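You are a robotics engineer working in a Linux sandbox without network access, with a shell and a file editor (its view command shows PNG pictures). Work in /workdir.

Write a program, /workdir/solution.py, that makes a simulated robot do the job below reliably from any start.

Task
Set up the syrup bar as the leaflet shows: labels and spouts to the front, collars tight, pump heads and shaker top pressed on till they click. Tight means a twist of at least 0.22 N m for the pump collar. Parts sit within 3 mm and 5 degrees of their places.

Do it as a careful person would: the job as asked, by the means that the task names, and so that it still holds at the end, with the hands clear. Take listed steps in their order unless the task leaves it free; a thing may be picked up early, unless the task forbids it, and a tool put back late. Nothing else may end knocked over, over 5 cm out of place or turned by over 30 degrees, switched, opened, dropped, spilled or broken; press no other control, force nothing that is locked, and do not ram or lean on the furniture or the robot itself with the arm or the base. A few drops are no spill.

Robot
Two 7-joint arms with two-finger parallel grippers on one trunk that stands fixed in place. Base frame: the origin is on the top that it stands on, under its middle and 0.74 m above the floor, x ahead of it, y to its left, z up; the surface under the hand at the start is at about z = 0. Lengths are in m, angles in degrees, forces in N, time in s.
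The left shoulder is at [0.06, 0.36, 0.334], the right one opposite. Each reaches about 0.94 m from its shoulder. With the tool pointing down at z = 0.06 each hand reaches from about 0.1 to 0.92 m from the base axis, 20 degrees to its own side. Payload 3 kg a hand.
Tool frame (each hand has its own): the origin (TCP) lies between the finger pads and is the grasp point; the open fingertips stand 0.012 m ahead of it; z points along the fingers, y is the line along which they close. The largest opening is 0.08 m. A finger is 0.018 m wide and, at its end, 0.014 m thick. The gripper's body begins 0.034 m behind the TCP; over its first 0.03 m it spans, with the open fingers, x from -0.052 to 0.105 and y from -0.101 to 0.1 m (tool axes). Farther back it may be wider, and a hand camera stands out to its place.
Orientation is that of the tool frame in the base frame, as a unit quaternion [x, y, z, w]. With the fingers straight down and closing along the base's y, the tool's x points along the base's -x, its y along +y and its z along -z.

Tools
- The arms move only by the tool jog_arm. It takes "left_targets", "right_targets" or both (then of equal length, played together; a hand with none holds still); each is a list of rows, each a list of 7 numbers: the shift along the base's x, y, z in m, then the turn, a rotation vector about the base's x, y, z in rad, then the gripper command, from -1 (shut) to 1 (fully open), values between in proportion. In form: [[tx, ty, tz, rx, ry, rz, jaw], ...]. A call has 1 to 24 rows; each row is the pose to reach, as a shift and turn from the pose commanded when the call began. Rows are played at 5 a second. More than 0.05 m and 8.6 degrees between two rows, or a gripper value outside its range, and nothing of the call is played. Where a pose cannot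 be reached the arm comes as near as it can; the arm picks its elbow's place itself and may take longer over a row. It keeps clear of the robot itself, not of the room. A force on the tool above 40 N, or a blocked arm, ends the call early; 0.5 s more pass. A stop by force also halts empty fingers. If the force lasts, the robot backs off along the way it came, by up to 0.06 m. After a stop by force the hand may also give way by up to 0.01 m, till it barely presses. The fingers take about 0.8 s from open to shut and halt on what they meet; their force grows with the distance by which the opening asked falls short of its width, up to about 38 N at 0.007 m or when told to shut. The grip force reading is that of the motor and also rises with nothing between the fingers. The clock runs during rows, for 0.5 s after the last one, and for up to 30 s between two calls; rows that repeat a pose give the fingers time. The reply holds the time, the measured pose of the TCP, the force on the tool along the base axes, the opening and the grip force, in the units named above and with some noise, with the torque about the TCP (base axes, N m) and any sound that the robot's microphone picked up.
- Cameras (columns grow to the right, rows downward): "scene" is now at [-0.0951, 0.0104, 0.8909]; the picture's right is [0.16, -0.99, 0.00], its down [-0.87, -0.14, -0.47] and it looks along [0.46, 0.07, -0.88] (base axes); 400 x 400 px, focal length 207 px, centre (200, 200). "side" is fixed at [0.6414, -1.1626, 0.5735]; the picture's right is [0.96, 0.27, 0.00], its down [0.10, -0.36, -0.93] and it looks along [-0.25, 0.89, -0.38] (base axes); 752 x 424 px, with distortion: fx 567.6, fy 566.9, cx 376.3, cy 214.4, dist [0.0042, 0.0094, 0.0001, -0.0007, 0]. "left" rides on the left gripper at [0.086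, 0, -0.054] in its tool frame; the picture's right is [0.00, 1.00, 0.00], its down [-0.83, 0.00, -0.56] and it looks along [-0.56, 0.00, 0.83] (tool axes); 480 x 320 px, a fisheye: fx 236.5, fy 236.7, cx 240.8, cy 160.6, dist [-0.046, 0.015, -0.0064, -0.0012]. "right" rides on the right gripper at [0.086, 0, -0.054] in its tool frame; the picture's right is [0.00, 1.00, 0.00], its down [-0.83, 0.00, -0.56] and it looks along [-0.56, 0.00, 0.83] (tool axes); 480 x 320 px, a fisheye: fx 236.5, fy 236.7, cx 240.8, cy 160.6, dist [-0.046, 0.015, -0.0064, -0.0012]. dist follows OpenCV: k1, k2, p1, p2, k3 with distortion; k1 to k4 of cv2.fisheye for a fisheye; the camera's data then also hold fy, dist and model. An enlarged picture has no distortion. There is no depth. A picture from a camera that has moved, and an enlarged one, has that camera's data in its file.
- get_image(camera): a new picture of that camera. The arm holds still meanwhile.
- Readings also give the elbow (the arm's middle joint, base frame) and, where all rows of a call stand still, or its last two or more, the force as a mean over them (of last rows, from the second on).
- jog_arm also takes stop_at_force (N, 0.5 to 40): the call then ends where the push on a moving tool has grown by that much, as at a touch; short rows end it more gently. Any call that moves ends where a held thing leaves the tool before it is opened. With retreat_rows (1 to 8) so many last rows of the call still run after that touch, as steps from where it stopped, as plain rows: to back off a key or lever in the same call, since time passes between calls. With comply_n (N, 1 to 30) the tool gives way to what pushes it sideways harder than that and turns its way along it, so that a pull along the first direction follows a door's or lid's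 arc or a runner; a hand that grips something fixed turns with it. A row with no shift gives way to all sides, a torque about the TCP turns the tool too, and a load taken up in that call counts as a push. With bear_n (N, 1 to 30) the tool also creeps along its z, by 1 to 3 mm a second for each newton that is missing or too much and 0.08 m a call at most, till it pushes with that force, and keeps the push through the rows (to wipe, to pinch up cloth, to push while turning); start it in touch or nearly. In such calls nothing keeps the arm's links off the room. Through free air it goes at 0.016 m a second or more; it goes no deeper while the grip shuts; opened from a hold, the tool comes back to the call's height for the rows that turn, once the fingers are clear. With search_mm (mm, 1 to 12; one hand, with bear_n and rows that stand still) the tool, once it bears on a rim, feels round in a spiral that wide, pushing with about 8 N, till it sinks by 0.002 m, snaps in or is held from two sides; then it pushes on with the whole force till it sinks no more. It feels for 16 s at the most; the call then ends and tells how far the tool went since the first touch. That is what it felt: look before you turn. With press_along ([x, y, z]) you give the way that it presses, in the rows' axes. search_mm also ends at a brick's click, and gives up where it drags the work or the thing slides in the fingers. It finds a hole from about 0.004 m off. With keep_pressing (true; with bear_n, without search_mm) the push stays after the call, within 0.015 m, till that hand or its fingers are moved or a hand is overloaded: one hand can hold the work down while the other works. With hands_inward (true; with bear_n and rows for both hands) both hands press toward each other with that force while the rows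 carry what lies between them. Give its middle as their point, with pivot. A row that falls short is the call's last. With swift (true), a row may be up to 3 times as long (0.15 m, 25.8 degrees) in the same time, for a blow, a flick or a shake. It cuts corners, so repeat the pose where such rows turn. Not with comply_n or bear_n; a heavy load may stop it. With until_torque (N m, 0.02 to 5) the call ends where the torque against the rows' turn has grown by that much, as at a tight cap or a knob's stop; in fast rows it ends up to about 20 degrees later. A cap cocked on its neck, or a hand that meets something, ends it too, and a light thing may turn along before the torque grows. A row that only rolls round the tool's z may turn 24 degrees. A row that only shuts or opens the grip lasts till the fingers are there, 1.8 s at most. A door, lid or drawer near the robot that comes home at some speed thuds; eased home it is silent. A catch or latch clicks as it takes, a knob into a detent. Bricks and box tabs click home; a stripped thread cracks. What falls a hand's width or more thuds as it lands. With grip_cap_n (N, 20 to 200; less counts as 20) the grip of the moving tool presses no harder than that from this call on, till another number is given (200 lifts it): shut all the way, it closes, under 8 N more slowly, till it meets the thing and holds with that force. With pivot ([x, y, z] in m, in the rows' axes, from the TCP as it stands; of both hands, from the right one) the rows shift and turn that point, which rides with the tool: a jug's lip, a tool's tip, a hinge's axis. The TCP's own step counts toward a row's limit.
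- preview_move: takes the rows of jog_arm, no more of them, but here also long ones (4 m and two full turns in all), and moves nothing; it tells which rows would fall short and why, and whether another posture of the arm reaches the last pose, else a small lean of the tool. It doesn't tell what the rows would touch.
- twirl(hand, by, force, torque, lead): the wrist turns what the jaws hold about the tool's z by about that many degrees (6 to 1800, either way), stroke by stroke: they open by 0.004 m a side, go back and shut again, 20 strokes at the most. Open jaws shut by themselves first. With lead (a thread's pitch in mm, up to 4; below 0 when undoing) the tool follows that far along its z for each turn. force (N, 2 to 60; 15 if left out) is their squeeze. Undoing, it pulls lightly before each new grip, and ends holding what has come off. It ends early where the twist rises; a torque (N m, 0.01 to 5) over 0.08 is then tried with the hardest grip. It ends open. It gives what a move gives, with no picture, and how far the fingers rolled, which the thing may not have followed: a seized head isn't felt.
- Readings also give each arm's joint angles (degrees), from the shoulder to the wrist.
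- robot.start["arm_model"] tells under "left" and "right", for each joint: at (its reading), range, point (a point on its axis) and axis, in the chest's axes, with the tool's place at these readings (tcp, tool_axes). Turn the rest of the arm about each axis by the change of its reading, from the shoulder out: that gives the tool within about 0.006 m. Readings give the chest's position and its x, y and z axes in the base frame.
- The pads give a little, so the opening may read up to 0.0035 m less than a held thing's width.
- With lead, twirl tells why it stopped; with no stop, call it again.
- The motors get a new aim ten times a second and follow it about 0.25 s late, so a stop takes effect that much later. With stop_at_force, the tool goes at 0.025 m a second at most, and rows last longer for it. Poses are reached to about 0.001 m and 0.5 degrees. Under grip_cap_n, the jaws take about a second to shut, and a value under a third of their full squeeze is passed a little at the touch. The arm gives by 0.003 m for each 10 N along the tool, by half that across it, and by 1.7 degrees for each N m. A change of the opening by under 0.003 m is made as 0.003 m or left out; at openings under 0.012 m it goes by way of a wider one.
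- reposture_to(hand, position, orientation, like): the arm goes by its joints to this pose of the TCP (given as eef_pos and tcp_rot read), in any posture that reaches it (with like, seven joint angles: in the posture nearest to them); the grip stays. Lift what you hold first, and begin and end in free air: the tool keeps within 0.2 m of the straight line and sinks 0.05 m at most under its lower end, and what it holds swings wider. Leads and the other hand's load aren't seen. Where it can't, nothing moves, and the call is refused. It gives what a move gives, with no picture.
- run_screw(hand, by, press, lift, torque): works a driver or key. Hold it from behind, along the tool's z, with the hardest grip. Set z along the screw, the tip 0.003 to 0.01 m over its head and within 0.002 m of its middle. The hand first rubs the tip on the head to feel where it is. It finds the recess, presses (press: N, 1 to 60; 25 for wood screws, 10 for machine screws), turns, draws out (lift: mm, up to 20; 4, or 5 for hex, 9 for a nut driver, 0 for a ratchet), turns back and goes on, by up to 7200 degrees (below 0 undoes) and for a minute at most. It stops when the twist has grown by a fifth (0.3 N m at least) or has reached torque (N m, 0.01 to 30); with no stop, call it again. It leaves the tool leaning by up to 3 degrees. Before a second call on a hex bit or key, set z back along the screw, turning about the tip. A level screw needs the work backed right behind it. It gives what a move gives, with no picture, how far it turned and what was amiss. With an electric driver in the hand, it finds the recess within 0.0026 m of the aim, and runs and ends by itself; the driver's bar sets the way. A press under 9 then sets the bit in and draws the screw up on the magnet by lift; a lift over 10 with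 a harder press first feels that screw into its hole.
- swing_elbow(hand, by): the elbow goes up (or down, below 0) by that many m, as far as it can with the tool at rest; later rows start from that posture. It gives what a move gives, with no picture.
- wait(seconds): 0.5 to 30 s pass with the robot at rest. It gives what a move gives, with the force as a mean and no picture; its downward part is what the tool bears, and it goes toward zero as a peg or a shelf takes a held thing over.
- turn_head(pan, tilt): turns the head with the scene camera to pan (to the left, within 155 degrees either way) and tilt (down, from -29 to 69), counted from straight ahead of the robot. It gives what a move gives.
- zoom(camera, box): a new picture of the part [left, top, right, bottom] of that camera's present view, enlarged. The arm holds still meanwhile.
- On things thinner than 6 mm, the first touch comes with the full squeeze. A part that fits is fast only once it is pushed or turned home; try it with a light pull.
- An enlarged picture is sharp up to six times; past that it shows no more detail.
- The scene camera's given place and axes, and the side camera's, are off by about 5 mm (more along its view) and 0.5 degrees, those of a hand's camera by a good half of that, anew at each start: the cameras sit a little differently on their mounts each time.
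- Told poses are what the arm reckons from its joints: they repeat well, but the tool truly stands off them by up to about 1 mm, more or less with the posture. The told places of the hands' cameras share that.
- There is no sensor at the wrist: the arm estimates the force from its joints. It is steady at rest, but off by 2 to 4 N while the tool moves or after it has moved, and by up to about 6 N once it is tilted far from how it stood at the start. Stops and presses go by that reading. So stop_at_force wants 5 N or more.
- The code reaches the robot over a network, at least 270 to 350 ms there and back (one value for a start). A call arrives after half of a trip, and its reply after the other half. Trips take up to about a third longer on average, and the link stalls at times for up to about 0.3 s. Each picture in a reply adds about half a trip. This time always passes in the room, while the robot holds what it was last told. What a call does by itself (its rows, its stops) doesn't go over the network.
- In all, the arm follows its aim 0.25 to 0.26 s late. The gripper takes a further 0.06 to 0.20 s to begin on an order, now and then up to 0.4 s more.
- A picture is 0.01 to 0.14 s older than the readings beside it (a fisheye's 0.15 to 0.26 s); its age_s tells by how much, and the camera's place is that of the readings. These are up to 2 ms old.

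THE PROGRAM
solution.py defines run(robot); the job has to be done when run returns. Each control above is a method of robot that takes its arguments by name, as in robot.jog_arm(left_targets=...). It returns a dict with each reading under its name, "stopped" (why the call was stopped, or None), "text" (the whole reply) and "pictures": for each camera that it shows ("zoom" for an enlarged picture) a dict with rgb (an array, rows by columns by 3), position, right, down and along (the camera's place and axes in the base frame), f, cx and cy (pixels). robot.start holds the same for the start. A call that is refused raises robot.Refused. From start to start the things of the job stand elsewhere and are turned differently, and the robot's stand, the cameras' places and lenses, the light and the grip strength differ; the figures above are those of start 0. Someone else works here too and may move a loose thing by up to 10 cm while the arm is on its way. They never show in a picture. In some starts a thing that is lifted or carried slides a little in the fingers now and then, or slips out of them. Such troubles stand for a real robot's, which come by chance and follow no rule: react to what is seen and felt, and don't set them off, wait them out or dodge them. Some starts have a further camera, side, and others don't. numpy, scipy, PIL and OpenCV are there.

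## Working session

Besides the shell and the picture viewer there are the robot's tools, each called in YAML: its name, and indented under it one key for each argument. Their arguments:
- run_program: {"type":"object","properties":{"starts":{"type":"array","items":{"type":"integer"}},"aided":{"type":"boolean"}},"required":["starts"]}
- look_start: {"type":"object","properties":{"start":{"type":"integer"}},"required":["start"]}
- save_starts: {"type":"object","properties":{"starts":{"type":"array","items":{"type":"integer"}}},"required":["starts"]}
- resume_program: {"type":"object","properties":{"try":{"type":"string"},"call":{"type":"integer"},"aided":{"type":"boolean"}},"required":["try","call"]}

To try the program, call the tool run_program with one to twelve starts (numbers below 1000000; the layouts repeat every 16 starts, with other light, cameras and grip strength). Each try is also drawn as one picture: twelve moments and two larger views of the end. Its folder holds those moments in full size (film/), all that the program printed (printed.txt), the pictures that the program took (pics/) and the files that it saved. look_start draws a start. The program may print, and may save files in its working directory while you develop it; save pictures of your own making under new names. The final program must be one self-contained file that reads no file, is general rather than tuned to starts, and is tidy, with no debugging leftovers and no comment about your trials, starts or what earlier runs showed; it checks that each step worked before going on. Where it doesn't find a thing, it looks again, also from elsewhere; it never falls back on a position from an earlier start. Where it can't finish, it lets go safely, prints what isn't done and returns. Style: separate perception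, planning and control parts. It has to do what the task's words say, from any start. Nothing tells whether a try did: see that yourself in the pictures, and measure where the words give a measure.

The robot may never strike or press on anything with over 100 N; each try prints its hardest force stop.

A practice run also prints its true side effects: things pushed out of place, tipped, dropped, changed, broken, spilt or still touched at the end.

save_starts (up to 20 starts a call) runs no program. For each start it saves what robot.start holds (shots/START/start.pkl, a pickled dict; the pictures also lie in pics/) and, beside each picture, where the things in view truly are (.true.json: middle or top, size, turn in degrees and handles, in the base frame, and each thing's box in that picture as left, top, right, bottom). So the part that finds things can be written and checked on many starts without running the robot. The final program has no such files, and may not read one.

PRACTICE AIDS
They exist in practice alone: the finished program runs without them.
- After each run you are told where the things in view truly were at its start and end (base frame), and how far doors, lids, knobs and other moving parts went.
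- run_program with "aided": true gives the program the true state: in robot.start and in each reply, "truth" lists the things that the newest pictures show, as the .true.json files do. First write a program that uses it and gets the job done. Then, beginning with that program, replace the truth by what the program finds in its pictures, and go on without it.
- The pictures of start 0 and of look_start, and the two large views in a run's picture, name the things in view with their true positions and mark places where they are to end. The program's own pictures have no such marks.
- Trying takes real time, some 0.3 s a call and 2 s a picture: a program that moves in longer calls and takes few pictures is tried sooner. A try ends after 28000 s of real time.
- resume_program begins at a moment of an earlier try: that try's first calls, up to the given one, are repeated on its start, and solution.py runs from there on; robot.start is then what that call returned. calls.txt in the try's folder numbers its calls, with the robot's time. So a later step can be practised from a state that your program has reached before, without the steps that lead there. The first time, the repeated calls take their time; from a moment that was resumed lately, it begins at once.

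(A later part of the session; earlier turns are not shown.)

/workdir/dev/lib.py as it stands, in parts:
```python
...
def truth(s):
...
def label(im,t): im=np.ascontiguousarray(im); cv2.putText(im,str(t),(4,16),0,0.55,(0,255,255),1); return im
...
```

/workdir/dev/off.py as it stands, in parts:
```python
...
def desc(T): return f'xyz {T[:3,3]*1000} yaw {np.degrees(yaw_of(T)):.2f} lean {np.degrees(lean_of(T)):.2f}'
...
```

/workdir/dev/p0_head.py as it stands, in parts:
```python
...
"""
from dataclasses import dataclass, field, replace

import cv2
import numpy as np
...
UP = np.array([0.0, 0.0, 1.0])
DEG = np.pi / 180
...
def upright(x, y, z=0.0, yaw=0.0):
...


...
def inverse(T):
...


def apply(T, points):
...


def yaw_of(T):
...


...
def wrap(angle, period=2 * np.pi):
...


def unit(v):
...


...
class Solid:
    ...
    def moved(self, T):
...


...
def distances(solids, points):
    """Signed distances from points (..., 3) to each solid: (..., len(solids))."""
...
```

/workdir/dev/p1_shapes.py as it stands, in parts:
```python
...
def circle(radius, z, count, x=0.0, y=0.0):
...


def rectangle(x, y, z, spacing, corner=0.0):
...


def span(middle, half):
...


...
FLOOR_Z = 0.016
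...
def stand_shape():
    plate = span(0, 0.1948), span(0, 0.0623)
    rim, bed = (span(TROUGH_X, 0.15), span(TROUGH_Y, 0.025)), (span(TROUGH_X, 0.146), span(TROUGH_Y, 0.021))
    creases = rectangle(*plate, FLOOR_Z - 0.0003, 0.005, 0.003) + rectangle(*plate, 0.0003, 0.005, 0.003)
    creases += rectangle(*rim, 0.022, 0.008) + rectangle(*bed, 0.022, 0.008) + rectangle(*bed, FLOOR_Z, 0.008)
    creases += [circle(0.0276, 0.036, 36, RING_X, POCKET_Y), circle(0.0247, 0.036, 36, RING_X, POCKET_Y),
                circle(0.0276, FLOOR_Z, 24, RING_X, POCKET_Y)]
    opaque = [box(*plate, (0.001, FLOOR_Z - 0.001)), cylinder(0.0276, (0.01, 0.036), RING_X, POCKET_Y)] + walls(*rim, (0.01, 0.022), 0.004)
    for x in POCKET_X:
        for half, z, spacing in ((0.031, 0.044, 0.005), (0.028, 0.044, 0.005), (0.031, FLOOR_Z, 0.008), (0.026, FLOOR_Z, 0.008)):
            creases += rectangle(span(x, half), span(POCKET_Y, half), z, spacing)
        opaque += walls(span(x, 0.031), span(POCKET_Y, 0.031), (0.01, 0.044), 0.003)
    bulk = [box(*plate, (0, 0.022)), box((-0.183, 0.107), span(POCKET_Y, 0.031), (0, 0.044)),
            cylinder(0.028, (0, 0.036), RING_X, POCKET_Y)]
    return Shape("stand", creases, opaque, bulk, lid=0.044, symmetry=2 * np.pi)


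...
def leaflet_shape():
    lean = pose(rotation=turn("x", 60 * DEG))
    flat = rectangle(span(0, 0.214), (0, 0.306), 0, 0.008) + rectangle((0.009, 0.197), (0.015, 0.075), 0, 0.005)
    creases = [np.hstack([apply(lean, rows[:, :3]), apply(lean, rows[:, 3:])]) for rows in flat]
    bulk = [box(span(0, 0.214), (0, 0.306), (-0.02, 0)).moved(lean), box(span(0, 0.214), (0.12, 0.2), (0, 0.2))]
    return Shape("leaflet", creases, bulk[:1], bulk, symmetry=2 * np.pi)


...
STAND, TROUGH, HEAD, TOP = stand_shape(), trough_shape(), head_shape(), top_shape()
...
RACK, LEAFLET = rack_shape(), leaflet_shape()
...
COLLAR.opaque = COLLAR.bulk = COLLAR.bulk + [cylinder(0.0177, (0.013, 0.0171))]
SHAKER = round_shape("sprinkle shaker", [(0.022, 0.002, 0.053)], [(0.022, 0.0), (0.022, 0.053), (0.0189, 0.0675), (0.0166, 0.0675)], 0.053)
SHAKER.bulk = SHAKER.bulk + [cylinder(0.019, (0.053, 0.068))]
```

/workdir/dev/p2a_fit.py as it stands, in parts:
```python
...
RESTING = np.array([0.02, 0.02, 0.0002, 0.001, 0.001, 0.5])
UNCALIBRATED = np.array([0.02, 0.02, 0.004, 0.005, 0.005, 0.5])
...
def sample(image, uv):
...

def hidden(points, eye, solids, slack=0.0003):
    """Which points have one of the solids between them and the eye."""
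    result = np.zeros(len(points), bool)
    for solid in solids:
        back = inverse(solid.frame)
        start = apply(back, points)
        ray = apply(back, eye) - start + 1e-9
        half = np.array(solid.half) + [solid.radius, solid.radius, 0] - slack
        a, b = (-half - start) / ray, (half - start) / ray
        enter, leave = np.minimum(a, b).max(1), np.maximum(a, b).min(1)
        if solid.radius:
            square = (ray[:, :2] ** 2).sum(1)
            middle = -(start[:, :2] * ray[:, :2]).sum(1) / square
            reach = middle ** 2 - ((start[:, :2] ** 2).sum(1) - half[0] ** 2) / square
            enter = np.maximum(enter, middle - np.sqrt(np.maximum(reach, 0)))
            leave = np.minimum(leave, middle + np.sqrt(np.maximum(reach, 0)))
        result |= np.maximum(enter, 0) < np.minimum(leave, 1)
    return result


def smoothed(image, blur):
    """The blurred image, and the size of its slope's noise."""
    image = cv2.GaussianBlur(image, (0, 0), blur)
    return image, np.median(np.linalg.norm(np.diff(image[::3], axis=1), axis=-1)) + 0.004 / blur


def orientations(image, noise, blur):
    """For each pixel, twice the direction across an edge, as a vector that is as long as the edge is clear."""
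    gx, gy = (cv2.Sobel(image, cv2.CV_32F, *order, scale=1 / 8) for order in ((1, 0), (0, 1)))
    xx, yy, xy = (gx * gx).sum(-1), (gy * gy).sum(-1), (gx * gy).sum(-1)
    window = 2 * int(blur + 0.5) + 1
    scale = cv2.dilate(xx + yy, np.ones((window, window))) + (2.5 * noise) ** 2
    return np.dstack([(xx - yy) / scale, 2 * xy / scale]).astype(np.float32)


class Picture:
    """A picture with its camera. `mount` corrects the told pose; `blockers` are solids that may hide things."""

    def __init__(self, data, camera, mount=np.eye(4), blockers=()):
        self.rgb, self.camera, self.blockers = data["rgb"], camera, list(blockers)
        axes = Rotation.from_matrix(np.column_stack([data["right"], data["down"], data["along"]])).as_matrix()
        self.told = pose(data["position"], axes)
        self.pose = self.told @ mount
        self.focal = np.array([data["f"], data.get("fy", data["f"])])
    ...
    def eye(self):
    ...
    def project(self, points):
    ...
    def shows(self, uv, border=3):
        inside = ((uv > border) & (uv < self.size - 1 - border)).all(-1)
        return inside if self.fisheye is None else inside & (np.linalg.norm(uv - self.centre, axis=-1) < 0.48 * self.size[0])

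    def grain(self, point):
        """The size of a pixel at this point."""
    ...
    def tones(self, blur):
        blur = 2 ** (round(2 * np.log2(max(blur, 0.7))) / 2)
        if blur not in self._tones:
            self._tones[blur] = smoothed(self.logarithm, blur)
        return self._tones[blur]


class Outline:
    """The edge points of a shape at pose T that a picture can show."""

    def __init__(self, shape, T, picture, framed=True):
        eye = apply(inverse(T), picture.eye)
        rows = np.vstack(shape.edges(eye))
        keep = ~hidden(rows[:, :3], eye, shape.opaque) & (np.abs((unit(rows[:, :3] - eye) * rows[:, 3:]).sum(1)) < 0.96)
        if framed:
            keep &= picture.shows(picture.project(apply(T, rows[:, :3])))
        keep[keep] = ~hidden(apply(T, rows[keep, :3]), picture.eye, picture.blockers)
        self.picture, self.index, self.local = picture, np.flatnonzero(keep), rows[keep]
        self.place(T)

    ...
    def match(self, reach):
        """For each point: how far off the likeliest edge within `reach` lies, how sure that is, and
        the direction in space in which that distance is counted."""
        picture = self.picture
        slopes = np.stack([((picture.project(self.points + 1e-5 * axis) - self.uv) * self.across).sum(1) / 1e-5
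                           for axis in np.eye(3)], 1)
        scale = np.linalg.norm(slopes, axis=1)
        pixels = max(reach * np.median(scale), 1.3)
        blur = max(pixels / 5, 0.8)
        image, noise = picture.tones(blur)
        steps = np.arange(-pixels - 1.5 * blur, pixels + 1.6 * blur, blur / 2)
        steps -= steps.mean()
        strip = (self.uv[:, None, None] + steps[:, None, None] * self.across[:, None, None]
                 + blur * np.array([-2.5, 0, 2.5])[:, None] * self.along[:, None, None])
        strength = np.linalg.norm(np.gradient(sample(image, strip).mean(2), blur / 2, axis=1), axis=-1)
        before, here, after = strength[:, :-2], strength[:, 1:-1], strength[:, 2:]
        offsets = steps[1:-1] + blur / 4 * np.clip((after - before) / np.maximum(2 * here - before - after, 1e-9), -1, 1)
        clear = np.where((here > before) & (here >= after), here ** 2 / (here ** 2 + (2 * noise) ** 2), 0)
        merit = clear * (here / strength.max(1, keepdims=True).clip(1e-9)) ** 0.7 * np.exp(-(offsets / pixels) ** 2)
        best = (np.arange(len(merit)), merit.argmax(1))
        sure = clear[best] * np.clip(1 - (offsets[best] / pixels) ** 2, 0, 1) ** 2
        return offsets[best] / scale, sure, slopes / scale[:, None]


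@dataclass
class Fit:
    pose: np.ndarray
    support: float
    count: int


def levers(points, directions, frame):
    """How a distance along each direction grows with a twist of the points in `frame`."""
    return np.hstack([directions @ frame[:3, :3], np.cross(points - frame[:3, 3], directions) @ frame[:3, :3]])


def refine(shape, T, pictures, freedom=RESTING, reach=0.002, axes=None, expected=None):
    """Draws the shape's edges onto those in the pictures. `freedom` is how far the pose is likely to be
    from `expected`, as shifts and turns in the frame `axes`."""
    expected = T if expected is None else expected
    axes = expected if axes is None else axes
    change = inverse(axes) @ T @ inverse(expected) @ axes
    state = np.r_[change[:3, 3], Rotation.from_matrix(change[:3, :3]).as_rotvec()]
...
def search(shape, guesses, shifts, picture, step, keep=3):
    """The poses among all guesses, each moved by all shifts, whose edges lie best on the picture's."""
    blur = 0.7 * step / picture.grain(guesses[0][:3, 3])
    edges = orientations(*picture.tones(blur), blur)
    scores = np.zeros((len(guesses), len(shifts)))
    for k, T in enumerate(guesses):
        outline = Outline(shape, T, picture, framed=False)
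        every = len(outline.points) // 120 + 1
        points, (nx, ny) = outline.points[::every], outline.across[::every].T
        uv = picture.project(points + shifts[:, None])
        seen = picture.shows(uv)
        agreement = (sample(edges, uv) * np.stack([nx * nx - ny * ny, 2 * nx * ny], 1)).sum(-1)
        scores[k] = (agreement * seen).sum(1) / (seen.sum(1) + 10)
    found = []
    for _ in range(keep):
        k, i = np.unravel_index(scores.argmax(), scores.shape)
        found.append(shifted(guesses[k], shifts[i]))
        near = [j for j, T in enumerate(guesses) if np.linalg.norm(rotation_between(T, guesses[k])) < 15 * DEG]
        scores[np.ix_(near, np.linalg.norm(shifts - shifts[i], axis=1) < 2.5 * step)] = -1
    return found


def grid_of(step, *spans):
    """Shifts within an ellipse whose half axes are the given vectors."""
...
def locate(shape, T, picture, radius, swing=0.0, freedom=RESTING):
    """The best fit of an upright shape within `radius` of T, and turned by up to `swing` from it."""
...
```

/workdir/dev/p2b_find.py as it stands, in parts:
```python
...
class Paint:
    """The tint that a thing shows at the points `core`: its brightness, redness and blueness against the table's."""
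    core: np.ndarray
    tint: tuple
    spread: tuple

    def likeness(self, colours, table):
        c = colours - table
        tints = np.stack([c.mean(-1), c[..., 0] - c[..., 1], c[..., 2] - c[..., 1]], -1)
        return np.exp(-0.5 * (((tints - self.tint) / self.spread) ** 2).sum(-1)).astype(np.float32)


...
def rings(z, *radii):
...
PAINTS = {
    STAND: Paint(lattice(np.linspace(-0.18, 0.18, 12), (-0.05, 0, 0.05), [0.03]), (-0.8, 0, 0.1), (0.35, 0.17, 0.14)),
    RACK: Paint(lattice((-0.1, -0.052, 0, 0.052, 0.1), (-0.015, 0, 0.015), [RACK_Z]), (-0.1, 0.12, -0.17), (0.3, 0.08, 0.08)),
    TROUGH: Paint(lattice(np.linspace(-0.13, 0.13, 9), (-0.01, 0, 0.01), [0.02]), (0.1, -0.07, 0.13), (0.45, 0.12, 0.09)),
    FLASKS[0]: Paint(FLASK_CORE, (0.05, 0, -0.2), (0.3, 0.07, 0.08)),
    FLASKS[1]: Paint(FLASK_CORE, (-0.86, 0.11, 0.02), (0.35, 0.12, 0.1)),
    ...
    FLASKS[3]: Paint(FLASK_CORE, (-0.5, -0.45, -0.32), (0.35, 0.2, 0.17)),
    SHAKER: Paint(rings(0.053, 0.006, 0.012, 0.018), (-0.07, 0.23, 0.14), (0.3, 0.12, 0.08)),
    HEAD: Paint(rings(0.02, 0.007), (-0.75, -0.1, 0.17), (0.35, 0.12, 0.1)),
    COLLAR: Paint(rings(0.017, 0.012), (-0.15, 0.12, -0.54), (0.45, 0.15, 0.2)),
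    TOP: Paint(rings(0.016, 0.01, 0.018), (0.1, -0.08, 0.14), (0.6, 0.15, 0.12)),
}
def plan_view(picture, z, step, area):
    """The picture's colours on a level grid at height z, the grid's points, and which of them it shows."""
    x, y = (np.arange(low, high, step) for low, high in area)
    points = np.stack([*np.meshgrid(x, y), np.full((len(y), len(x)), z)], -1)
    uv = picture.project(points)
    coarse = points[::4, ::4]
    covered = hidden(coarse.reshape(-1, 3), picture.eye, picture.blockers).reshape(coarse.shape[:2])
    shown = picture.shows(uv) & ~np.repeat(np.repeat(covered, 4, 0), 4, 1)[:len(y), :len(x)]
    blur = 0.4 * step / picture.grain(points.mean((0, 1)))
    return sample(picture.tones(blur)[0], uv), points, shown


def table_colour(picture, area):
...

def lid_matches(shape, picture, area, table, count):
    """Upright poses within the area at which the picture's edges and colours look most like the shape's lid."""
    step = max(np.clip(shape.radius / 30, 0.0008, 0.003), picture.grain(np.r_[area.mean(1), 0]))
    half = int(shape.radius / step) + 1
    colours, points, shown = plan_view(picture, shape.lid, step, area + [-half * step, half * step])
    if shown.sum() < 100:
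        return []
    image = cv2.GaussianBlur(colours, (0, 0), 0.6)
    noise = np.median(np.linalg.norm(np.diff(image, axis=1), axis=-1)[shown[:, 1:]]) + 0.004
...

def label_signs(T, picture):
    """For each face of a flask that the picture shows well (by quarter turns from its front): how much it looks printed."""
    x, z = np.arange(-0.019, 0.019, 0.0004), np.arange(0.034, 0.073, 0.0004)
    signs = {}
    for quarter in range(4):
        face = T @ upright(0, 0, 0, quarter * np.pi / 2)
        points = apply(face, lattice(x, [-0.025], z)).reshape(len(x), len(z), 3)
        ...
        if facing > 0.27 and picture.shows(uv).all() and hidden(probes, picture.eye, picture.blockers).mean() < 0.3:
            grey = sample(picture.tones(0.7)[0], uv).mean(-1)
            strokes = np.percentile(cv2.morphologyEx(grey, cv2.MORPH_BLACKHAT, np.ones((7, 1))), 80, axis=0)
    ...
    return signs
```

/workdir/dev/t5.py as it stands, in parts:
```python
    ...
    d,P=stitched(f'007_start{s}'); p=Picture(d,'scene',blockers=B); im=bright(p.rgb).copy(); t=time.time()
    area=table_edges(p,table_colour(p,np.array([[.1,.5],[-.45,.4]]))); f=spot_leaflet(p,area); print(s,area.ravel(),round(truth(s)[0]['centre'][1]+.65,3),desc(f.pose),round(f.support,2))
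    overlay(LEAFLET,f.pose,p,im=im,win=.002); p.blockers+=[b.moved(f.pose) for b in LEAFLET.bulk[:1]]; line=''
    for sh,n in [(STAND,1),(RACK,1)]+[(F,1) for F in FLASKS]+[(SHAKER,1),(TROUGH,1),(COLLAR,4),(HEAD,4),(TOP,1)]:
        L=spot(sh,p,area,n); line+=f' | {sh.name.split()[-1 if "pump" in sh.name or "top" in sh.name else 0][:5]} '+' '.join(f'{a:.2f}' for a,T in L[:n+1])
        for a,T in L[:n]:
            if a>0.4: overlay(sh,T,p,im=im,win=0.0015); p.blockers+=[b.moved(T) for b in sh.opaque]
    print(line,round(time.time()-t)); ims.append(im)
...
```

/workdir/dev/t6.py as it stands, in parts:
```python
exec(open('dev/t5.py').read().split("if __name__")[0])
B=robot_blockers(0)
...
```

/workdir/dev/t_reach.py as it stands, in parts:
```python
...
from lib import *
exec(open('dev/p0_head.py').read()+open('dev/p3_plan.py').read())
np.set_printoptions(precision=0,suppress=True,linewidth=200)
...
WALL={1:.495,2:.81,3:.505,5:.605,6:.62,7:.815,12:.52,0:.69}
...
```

```bash
cd /workdir; export OMP_NUM_THREADS=1 OPENBLAS_NUM_THREADS=1; python3 - <<'E'
s=open('dev/p2a_fit.py').read()
old=s[s.index('def hidden('):s.index('def smoothed')]
new='''def hidden(points, eye, solids, slack=0.0003):
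    """Which points have one of the solids between them and the eye."""
    result = np.zeros(len(points), bool)
    if not len(solids):
        return result
    centres = np.array([solid.frame[:3, 3] for solid in solids]) - eye
    sizes = np.linalg.norm([np.add(solid.half, (solid.radius, 0, 0)) for solid in solids], axis=1)
    grazed = (centres ** 2).sum(1)[:, None] - (centres @ unit(points - eye).T) ** 2 < sizes[:, None] ** 2
    for k in np.flatnonzero(grazed.any(1)):
        solid, back, chosen = solids[k], inverse(solids[k].frame), grazed[k] & ~result
        start = apply(back, points[chosen])
        ray = apply(back, eye) - start + 1e-9
        half = np.array(solid.half) + [solid.radius, solid.radius, 0] - slack
        a, b = (-half - start) / ray, (half - start) / ray
        enter, leave = np.minimum(a, b).max(1), np.maximum(a, b).min(1)
        if solid.radius:
            square = (ray[:, :2] ** 2).sum(1)
            middle = -(start[:, :2] * ray[:, :2]).sum(1) / square
            reach = middle ** 2 - ((start[:, :2] ** 2).sum(1) - half[0] ** 2) / square
            enter = np.maximum(enter, middle - np.sqrt(np.maximum(reach, 0)))
            leave = np.minimum(leave, middle + np.sqrt(np.maximum(reach, 0)))
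        result[chosen] = np.maximum(enter, 0) < np.minimum(leave, 1)
    return result


'''
s=s.replace(old,new)
open('dev/p2a_fit.py','w').write(s)
s=open('dev/p1_shapes.py').read()
s=s.replace("(0.0166, 0.0675)], 0.053)","(0.0166, 0.0675)], 0.03)")
s=s.replace('lid=0.044, symmetry=2 * np.pi)','lid=FLOOR_Z, symmetry=2 * np.pi)')
s=s.replace("flat = rectangle(span(0, 0.214), (0, 0.306), 0, 0.008) + rectangle((0.009, 0.197), (0.015, 0.075), 0, 0.005)","flat = rectangle(span(0, 0.212), (0, 0.302), 0, 0.008) + rectangle((0.01, 0.196), (0.015, 0.074), 0, 0.003)")
open('dev/p1_shapes.py','w').write(s)
s=open('dev/p2b_find.py').read()
s=s.replace("SHAKER: Paint(rings(0.053, 0.006, 0.012, 0.018)","SHAKER: Paint(rings(0.03, 0.007, 0.014, 0.02)")
old=s[s.index('def lid_matches('):s.index('def label_signs')]
new='''def lid_template(shape, yaw, step, half):
    """Layers that correlate with edge directions along the lid's outline and with the right colour inside it."""
    rows, spin = np.vstack(shape.creases), np.exp(1j * yaw)
    rows = rows[np.abs(rows[:, 2] - shape.lid) < 0.0025]
    edge, along, core = ((v[:, 0] + 1j * v[:, 1]) * spin for v in (rows, rows[:, 3:], PAINTS[shape].core))
    template = np.zeros((2 * half + 1, 2 * half + 1, 3), np.float32)
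    for layer, (places, weights) in enumerate(((edge, -(along ** 2).real), (edge, -(along ** 2).imag), (core, 0.5))):
        cells = tuple(np.round(v / step).astype(int) + half for v in (places.imag, places.real))
        np.add.at(template[..., layer], cells, weights / max(1, len(places)))
    return template


def lid_matches(shape, picture, area, table):
    """Upright poses within the area at which the picture looks most like the shape's lid, the best first."""
    step = max(np.clip(shape.radius / 30, 0.0008, 0.003), picture.grain(np.r_[area.mean(1), 0]))
    half = int(shape.radius / step) + 1
    colours, points, shown = plan_view(picture, shape.lid, step, area + [-half * step, half * step])
    if shown.sum() < 100:
        return
    image = cv2.GaussianBlur(colours, (0, 0), 0.6)
    noise = np.median(np.linalg.norm(np.diff(image, axis=1), axis=-1)[shown[:, 1:]]) + 0.004
    likeness = PAINTS[shape].likeness(cv2.GaussianBlur(colours, (0, 0), 0.0015 / step), table) * shown
    layers = cv2.GaussianBlur(np.dstack([orientations(image, noise, 1) * shown[..., None], likeness]), (0, 0), 0.6)
    likely = cv2.dilate(cv2.GaussianBlur(likeness, (0, 0), 0.005 / step), np.ones((int(0.025 / step),) * 2)) > 0.3
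    patches = ndimage.find_objects(ndimage.label(likely[half:-half, half:-half])[0])
    points, best = points[half:-half, half:-half], np.zeros(np.subtract(shown.shape, 2 * half), np.float32)
    best_yaw = np.zeros(best.shape)
    for yaw in np.linspace(0, shape.symmetry, int(shape.symmetry * half / 2.5) + 1, endpoint=False):
        template = lid_template(shape, yaw, step, half)
        for patch in patches:
            score = cv2.matchTemplate(layers[tuple(slice(s.start, s.stop + 2 * half) for s in patch)], template, cv2.TM_CCORR)
            best_yaw[patch][score > best[patch]], best[patch] = yaw, np.maximum(best[patch], score)
    while best.max() > 0.2:
        cell = np.unravel_index(best.argmax(), best.shape)
        yield upright(*points[cell][:2], 0, best_yaw[cell])
        cv2.circle(best, (int(cell[1]), int(cell[0])), int(min(1.5 * shape.radius, 0.035) / step), 0, -1)


def spot(shape, picture, area, count, taken=()):
    """Sightings (score, pose) of the shape standing within the area and clear of the solids `taken`, the surest first."""
    table, paint, found = table_colour(picture, area), PAINTS[shape], []
    for T in lid_matches(shape, picture, area, table):
        if len(taken) and distances(taken, apply(T, paint.core * [1, 1, 0] + 0.01 * UP)).min() < 0:
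            continue
        yaws = (0, np.pi) if shape is STAND else (0,)
        fit = max((locate(shape, T @ upright(0, 0, 0, yaw), picture, 0.009) for yaw in yaws), key=lambda fit: fit.support)
        colour = np.median(sample(picture.tones(1)[0], picture.project(apply(fit.pose, paint.core))), axis=0)
        share = fit.count / len(Outline(shape, fit.pose, picture, whole=True).points)
        found.append((fit.support * paint.likeness(colour, table) ** 0.3 * min(1, share / 0.7), fit.pose))
        if len(found) == count + 2:
            break
    return sorted(found, key=lambda sighting: -sighting[0])


def spot_leaflet(picture, area):
    guesses = [upright(0.56, area[1, 1] - 0.65, 0, yaw) for yaw in np.arange(-115, -64, 2.5) * DEG]
    starts = search(LEAFLET, guesses, grid_of(0.006, (0.16, 0, 0), (0, 0.35, 0)), picture, 0.006, 2)
    return max((locate(LEAFLET, start, picture, 0.035, 2 * DEG) for start in starts), key=lambda fit: fit.support)


'''
s=s.replace(old,new)
open('dev/p2b_find.py','w').write(s)
s=open('dev/p2a_fit.py').read()
s=s.replace('''    def __init__(self, shape, T, picture, framed=True):''','''    def __init__(self, shape, T, picture, whole=False):''')
s=s.replace('''        if framed:
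            keep &= picture.shows(picture.project(apply(T, rows[:, :3])))
        keep[keep] = ~hidden(apply(T, rows[keep, :3]), picture.eye, picture.blockers)
''','''        if not whole:
            points = apply(T, rows[keep, :3])
            keep[keep] = picture.shows(picture.project(points)) & ~hidden(points, picture.eye, picture.blockers)
''').replace('"""The edge points of a shape at pose T that a picture can show."""','"""The edge points of a shape at pose T that a picture shows, or with `whole` all that face its camera."""')
s=s.replace('''        outline = Outline(shape, T, picture, framed=False)
''','''        outline = Outline(shape, T, picture)
''')
open('dev/p2a_fit.py','w').write(s)
s=open('dev/t5.py').read()
s=s.replace("line=''","line=''; taken=[b.moved(f.pose) for b in LEAFLET.bulk]").replace("spot(sh,p,area,n)","spot(sh,p,area,n,taken)").replace("p.blockers+=[b.moved(T) for b in sh.opaque]","p.blockers+=[b.moved(T) for b in sh.opaque]; taken+=[b.moved(T) for b in sh.bulk]")
s=s.replace("print(s,area.ravel(),round(truth(s)[0]['centre'][1]+.65,3),desc(f.pose),round(f.support,2))","print(s,round(f.support,2),end='')")
open('dev/t5.py','w').write(s)
E
(python3 dev/t5.py 36 37 38 39 > v/o1.txt &) ; python3 dev/t5.py 33 34 32 35; sleep 3; cat v/o1.txt
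```

```text
33 0.69 | stand 0.54 0.40 | rack 0.83 0.58 | cake 0.52 0.24 | choco 0.68 0.39 | raspb 0.62 0.26 | mint 0.63 0.32 | sprin 0.60 | drip 0.69 0.44 | colla 0.82 0.73 0.42 0.35 | head 0.75 0.74 0.70 0.65 0.36 | top 0.72 0.21 45
34 0.68 | stand 0.39 0.38 | rack 0.85 0.63 | cake 0.54 0.18 | choco 0.41 0.41 | raspb 0.73 0.46 | mint 0.67 0.39 | sprin 0.55 | drip 0.57 0.48 | colla 0.85 0.85 0.85 0.82 | head 0.78 0.74 0.66 0.42 0.36 | top 0.79 0.36 41
32 0.55 | stand 0.51 0.35 | rack 0.64 0.54 | cake 0.72 0.32 | choco 0.66 0.42 | raspb 0.70 0.42 | mint 0.70 0.13 | sprin 0.65 0.36 | drip 0.71 0.56 | colla 0.83 0.81 0.81 | head 0.84 0.82 0.80 0.75 0.41 | top 0.65 0.33 38
35 0.73 | stand 0.54 0.48 | rack 0.82 0.60 | cake 0.66 0.16 | choco 0.78 0.37 | raspb 0.74 0.50 | mint 0.69 0.12 | sprin 0.43 | drip 0.55 0.49 | colla 0.84 0.83 0.41 0.20 | head 0.84 0.81 0.79 0.78 0.40 | top 0.73 0.28 44
36 0.7 | stand 0.46 0.37 | rack 0.76 0.61 | cake 0.57 0.20 | choco 0.65 0.39 | raspb 0.67 0.36 | mint 0.68 0.23 | sprin 0.49 0.45 | drip 0.61 0.51 | colla 0.80 0.79 | head 0.80 0.79 0.76 0.71 0.46 | top 0.75 0.21 42
37 0.76 | stand 0.46 0.37 | rack 0.86 0.62 | cake 0.64 0.26 | choco 0.42 0.32 | raspb 0.62 0.44 | mint 0.58 0.21 | sprin 0.59 0.27 | drip 0.53 0.44 | colla 0.86 0.85 0.79 0.33 | head 0.77 0.74 0.73 0.73 0.40 | top 0.76 0.37 40
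38 0.53 | stand 0.47 0.36 | rack 0.68 0.57 | cake 0.69 0.29 | choco 0.65 0.43 | raspb 0.57 0.07 | mint 0.64 0.25 | sprin 0.44 | drip 0.51 0.41 | colla 0.92 0.78 | head 0.89 0.85 0.84 0.81 0.38 | top 0.81 0.25 35
39 0.8 | stand 0.67 0.55 | rack 0.75 0.42 | cake 0.71 0.35 | choco 0.54 0.46 | raspb 0.64 0.27 | mint  | sprin 0.36 | drip 0.65 0.49 | colla 0.88 0.86 0.85 0.84 | head 0.86 0.84 0.84 0.43 0.38 | top 0.81 0.34 38
```

```bash
cd /workdir; export OMP_NUM_THREADS=1 OPENBLAS_NUM_THREADS=1; python3 - <<'E'
s=open('dev/p2a_fit.py').read()
old=s[s.index("        strip = (self.uv[:, None, None]"):s.index("        before, here, after")]
new='''        strip = (self.uv[:, None, None] + steps[:, None, None] * self.across[:, None, None]
                 + blur * np.array([-3, -1, 1, 3])[:, None] * self.along[:, None, None])
        slope = np.gradient(sample(image, strip), blur / 2, axis=1)
        strength = np.linalg.norm(slope.mean(2), axis=-1)
        ragged = slope.var(2).sum(-1)[:, 1:-1]
'''
s=s.replace(old,new).replace("here ** 2 / (here ** 2 + (2 * noise) ** 2), 0)","here ** 2 / (here ** 2 + (1.5 * noise) ** 2 + 2 * ragged), 0)")
open('dev/p2a_fit.py','w').write(s)
s=open('dev/t5.py').read()
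s=s.replace("        for a,T in L[:n]:","""        tt=[t for t in truth(s) if t['name'].split()[0]==sh.name.split()[0] and n==1 and sh is not TOP and 'pump' not in t['name'] or sh is STAND and 'stand' in t['name']]
        if tt and L: line+=f' ({np.linalg.norm(L[0][1][:2,3]-tt[0]["centre"][:2])*1000:.0f},{np.degrees(wrap(yaw_of(L[0][1])-tt[0]["yaw"]*DEG,sh.symmetry or 1e-3)):.0f})'
        for a,T in L[:n]:""")
open('dev/t5.py','w').write(s)
E
(python3 dev/t5.py 36 37 38 39 > v/o1.txt &) ; python3 -m cProfile -s tottime dev/t5.py 34 35 32 | head -18 | cut -c1-330; sleep 25; cat v/o1.txt
```

```text
34 0.66 | stand 0.37 0.36 (15,-0) | rack 0.74 0.56 | cake 0.47 0.15 (16,-2) | choco 0.32 0.32 (482,21) | raspb 0.62 0.37 (18,-0) | mint 0.60 0.32 (16,0) | sprin 0.36 (16,0) | drip 0.50 0.40 (12,-0) | colla 0.81 0.80 0.80 0.76 | head 0.70 0.64 0.60 0.32 0.32 | top 0.50 0.27 37
35 0.7 | stand 0.51 0.46 (9,0) | rack 0.74 0.53 | cake 0.58 0.10 (4,0) | choco 0.69 0.32 (7,-0) | raspb 0.67 0.33 (4,-1) | mint 0.59 0.11 (6,-0) | sprin 0.23 (10,0) | drip 0.49 0.44 (14,-1) | colla 0.78 0.76 0.30 0.13 | head 0.76 0.69 0.69 0.68 0.35 | top 0.43 0.27 45
32 0.52 | stand 0.47 0.32 (4,-1) | rack 0.58 0.48 | cake 0.64 0.27 (13,1) | choco 0.60 0.35 (10,1) | raspb 0.64 0.35 (16,1) | mint 0.62 0.07 (8,-1) | sprin 0.46 0.24 (14,-0) | drip 0.71 0.56 (5,-0) | colla 0.78 0.77 0.77 | head 0.76 0.76 0.75 0.69 0.37 | top 0.43 0.17 42
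         3335075 function calls (3298181 primitive calls) in 125.668 seconds

   Ordered by: internal time

   ncalls  tottime  percall  cumtime  percall filename:lineno(function)
    17114   74.247    0.004   74.247    0.004 {matchTemplate}
   141422   19.336    0.000   19.336    0.000 {method 'reduce' of 'numpy.ufunc' objects}
    18771    3.938    0.000    3.949    0.000 <string>:336(project)
     6443    3.049    0.000    4.673    0.001 <string>:277(hidden)
      156    2.420    0.016   15.102    0.097 <string>:308(orientations)
     3310    2.059    0.001    2.059    0.001 {remap}
     2926    1.960    0.001   10.276    0.004 <string>:379(match)
      165    1.840    0.011   87.124    0.528 <string>:601(lid_matches)
      312    1.499    0.005    1.499    0.005 {Sobel}
      141    1.028    0.007    2.083    0.015 <string>:530(likeness)
```

```bash
cd /workdir; export OMP_NUM_THREADS=1 OPENBLAS_NUM_THREADS=1; python3 - <<'E'
s=open('dev/p2a_fit.py').read()
s=s.replace("xx, yy, xy = (gx * gx).sum(-1), (gy * gy).sum(-1), (gx * gy).sum(-1)","xx, yy, xy = (np.einsum(\"ijk,ijk->ij\", a, b) for a, b in ((gx, gx), (gy, gy), (gx, gy)))")
s=s.replace('''        blur = 2 ** (round(2 * np.log2(max(blur, 0.7))) / 2)
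        if blur not in self._tones:
            self._tones[blur] = smoothed(self.logarithm, blur)
        return self._tones[blur]
''','''        """The smoothed logarithm of the colours, the size of its slope's noise, and the directions of its edges."""
        blur = 2 ** (round(2 * np.log2(max(blur, 0.7))) / 2)
        if blur not in self._tones:
            image = cv2.GaussianBlur(self.logarithm, (0, 0), blur)
            noise = np.median(np.linalg.norm(np.diff(image[::5], axis=1), axis=-1)) + 0.004 / blur
            self._tones[blur] = Tones(image, noise, blur)
        return self._tones[blur]
''')
old=s[s.index('def smoothed'):s.index('class Picture')]
new='''@dataclass
class Tones:
    """The smoothed logarithm of a picture's colours, with the size of its slope's noise."""
    image: np.ndarray
    noise: float
    blur: float

    @cached_property
    def edges(self):
        """For each pixel, twice the direction across an edge, as a vector that is as long as the edge is clear."""
        gx, gy = (cv2.Sobel(self.image, cv2.CV_32F, *order, scale=1 / 8) for order in ((1, 0), (0, 1)))
        xx, yy, xy = (np.einsum("ijk,ijk->ij", a, b) for a, b in ((gx, gx), (gy, gy), (gx, gy)))
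        window = 2 * int(self.blur + 0.5) + 1
        scale = cv2.dilate(xx + yy, np.ones((window, window))) + (2.5 * self.noise) ** 2
        return np.dstack([(xx - yy) / scale, 2 * xy / scale]).astype(np.float32)


'''
s=s.replace(old,new).replace('''        """The smoothed logarithm of the colours, the size of its slope's noise, and the directions of its edges."""\n''','')
s=s.replace("        image, noise = picture.tones(blur)\n","        tones = picture.tones(blur)\n").replace("np.gradient(sample(image, strip)","np.gradient(sample(tones.image, strip)").replace("(1.5 * noise) ** 2","(1.5 * tones.noise) ** 2")
s=s.replace("    blur = 0.7 * step / picture.grain(guesses[0][:3, 3])\n    edges = orientations(*picture.tones(blur), blur)\n","    edges = picture.tones(0.7 * step / picture.grain(guesses[0][:3, 3])).edges\n")
s=s.replace("        inside = ((uv > border) & (uv < self.size - 1 - border)).all(-1)\n","        u, v = np.moveaxis(uv, -1, 0)\n        inside = (u > border) & (v > border) & (u < self.size[0] - 1 - border) & (v < self.size[1] - 1 - border)\n")
s=s.replace('''        agreement = (sample(edges, uv) * np.stack([nx * nx - ny * ny, 2 * nx * ny], 1)).sum(-1)
''','''        agreement = np.einsum("spk,kp->sp", sample(edges, uv), [nx * nx - ny * ny, 2 * nx * ny])
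''')
open('dev/p2a_fit.py','w').write(s)
s=open('dev/p0_head.py').read()
s=s.replace("from dataclasses import dataclass, field, replace\n","from dataclasses import dataclass, field, replace\nfrom functools import cached_property\n")
open('dev/p0_head.py','w').write(s)
s=open('dev/p2b_find.py').read()
s=s.replace("picture.tones(blur)[0]","picture.tones(blur).image").replace("picture.tones(1)[0]","picture.tones(1).image").replace("picture.tones(0.7)[0]","picture.tones(0.7).image").replace("orientations(image, noise, 1)","Tones(image, noise, 1).edges")
s=s.replace('''        c = colours - table
        tints = np.stack([c.mean(-1), c[..., 0] - c[..., 1], c[..., 2] - c[..., 1]], -1)
        return np.exp(-0.5 * (((tints - self.tint) / self.spread) ** 2).sum(-1)).astype(np.float32)
''','''        tints = (colours - table) @ [[1 / 3, 1, 0], [1 / 3, -1, -1], [1 / 3, 0, 1]]
        return np.exp(-0.5 * (tints - self.tint) ** 2 @ np.power(self.spread, -2)).astype(np.float32)
''')
s=s.replace("np.ones((int(0.025 / step),) * 2)) > 0.3","np.ones((int(max(0.025, shape.radius) / step),) * 2)) > 0.35")
s=s.replace('''    """The tint that a thing shows at the points `core`: its brightness, redness and blueness against the table's."""
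    core: np.ndarray
    tint: tuple
    spread: tuple
''','''    """The tint that a thing shows at the points `core` (its brightness, redness and blueness against the table's),
    and the share of its edges that can be made out from afar."""
    core: np.ndarray
    tint: tuple
    spread: tuple
    clarity: float = 0.62
''')
for a,b in (("(0.35, 0.17, 0.14))",.5),("(0.3, 0.08, 0.08))",.72),("(0.45, 0.12, 0.09))",.56),("(-0.07, 0.23, 0.14), (0.3, 0.12, 0.08))",.38),("(-0.75, -0.1, 0.17), (0.35, 0.12, 0.1))",.7),("(0.45, 0.15, 0.2))",.75),("(0.6, 0.15, 0.12))",.48)):
    assert a in s; s=s.replace(a,a[:-1]+f", {b})")
s=s.replace("found.append((fit.support * paint","found.append((fit.support / paint.clarity * paint")
s=s.replace("def spot(shape, picture, area, count, taken=()):","def spot(shape, picture, area, count, taken=(), freedom=RESTING):").replace("picture, 0.009) for yaw in yaws)","picture, 0.009, 0, freedom) for yaw in yaws)")
open('dev/p2b_find.py','w').write(s)
s=open('dev/t5.py').read()
s=s.replace("spot(sh,p,area,n,taken)","spot(sh,p,area,n,taken,UNCALIBRATED if sh is STAND else RESTING)").replace("a>0.4","a>0.72")
open('dev/t5.py','w').write(s)
E
(python3 dev/t5.py 36 37 38 39 > v/o1.txt &) ; python3 dev/t5.py 34 35 32 33| cut -c1-330; sleep 5; cat v/o1.txt
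```

```text
34 0.66 | stand 0.93 0.76 (11,-0) | rack 1.03 0.78 | cake 0.75 0.23 (16,-2) | choco 0.53 0.49 (387,21) | raspb 1.00 0.60 (18,-0) | mint 0.96 0.51 (16,0) | sprin 0.92 (16,0) | drip 0.90 0.71 (12,-0) | colla 1.07 1.07 1.06 1.02 | head 1.00 0.92 0.84 0.48 0.46 | top 1.05 0.57 29
35 0.7 | stand 1.28 0.99 (7,-0) | rack 1.03 0.74 | cake 0.93 0.15 (4,0) | choco 1.11 0.51 (7,-0) | raspb 1.07 0.54 (4,-1) | mint 0.95 0.17 (6,-0) | sprin 0.63 (10,0) | drip 0.87 0.78 (14,-1) | colla 1.04 1.01 0.40 0.18 | head 1.09 0.99 0.98 0.98 0.52 | top 0.90 0.56 31
32 0.52 | stand 1.31 0.81 (5,-1) | rack 0.80 0.67 | cake 1.04 0.43 (13,1) | choco 0.97 0.53 (10,1) | raspb 1.03 0.56 (16,1) | mint 1.00 0.12 (8,-1) | sprin 1.21 0.62 (14,-0) | drip 1.25 1.00 (5,-0) | colla 1.04 1.03 1.03 | head 1.09 1.08 1.06 0.98 0.53 | top 0.89 0.36 28
33 0.68 | stand 1.07 0.75 (9,0) | rack 1.08 0.76 | cake 0.78 0.31 (10,0) | choco 0.99 0.52 (11,0) | raspb 0.88 0.30 (9,0) | mint 0.89 0.47 (9,3) | sprin 1.12 (14,0) | drip 1.21 0.74 (9,-0) | colla 0.99 0.91 0.53 0.36 | head 0.98 0.94 0.89 0.83 0.47 | top 0.99 0.37 20
36 0.69 | stand 0.76 0.65 (18,-1) | rack 0.96 0.77 | cake 0.84 0.27 (13,2) | choco 0.93 0.54 (13,-1) | raspb 1.00 0.49 (14,-0) | mint 0.99 0.32 (13,1) | sprin 0.85 0.75 (22,-0) | drip 1.04 0.89 (12,0) | colla 1.01 1.01 | head 1.06 1.03 0.94 0.89 0.57 | top 1.01 0.37 25
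37 0.76 | stand 0.86 0.65 (8,-2) | rack 1.09 0.79 | cake 0.95 0.38 (5,1) | choco 0.55 0.35 (42,43) | raspb 0.87 0.56 (6,-2) | mint 0.85 0.26 (5,-1) | sprin 1.15 0.62 (5,-0) | drip 0.89 0.73 (20,0) | colla 1.09 1.09 0.98 0.37 | head 0.99 0.95 0.95 0.94 0.54 | top 1.02 0.56 29
38 0.51 | stand 1.05 0.72 (10,0) | rack 0.86 0.72 | cake 1.02 0.42 (3,-0) | choco 0.84 0.54 (4,-0) | raspb 0.80 0.19 (5,0) | mint 0.87 0.32 (3,-0) | sprin 0.79 (3,0) | drip 0.91 0.67 (6,0) | colla 1.17 0.99 | head 1.15 1.12 1.10 1.07 0.54 | top 1.08 0.37 23
39 0.79 | stand 1.25 0.98 (8,-0) | rack 0.97 0.47 | cake 0.95 0.40 (7,-1) | choco 0.72 0.58 (6,-3) | raspb 0.84 0.27 (5,-2) | mint  | sprin 0.40 (29,0) | drip 1.14 0.85 (5,-1) | colla 1.10 1.06 1.06 1.05 | head 1.09 1.09 1.07 0.63 0.57 | top 1.07 0.50 23
```

```bash
cd /workdir; cat dev/t_reach.py
```

```text
import sys,time; sys.path.insert(0,'dev')
from lib import *
exec(open('dev/p0_head.py').read()+open('dev/p3_plan.py').read())
np.set_printoptions(precision=0,suppress=True,linewidth=200)
d=pickle.load(open('shots/0/start.pkl','rb'))
arms={h:Arm(h,d['arm_model'][h]) for h in HANDS}
park={'left':np.array([-20,-15,0,-60,0,60,0])*DEG,'right':np.array([0,-15,0,-60,0,60,0])*DEG}
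WALL={1:.495,2:.81,3:.505,5:.605,6:.62,7:.815,12:.52,0:.69}
H={'flask':(0.025,0.135,0.125),'collar':(0.0185,0.017,0.013),'head':(0.03,0.021,0.014),'shaker':(0.022,0.068,0.05),'pump':(0.014,0.162,0.14)}
for s in range(16):
    T=truth(s); st=[t for t in T if t['name']=='syrup stand'][0]['centre']
    wall=WALL.get(s,st[1]+0.655)
    room=[box((-1,2),(-2,2),(-1,0)),box((-1,2),(wall,3),(-1,3)),box((.79,2),(-2,2),(-1,3))]
    things=[(t,H[t['name'].split()[-1]]) for t in T if t['name'].split()[-1] in H]
    for t,(r,h,g) in things:
        c=t['centre']
        if min(np.hypot(c[0]-.06,abs(c[1])-.36),9)>0.36 and c[0]>0.2: continue
        sol=room+[cylinder(a[0],(0,a[1]),*u['centre'][:2]) for u,a in things if u is not t]
        out=''; t0=time.time(); best={}
        for tilt in (0,-15,15,-30,30,-45,-60):
            for hand in HANDS:
                o=HANDS[hand=='left']; res=[]
                for q1 in (-30,15):
                    pk=np.array([q1*(1 if o=='left' else -1),-10,0,-50,0,60,0])*DEG
                    sp=Space(arms[hand],sol,arms[o],pk,0.06)
                    for yaw in range(0,360,20):
                        G=tool_pose((c[0],c[1],max(g,0.0135+0.009*np.sin(abs(tilt)*DEG))+0.001),yaw*DEG,tilt*DEG)
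                        b=sp.best_postures([raised(G,0.07),G])
                        if b: res.append((b[0][0],yaw,b[0][1]))
                if res: b=min(res,key=lambda r:r[0]); best[hand[0],tilt]=(round(b[0],1),len(res))
            if best and min(best.values())[0]<3: break
        if tilt!=0: print(s,t['name'][:12],c[:2],' '.join(f'{k[0]}{k[1]}:{v[0]}/{v[1]}' for k,v in best.items()))
```

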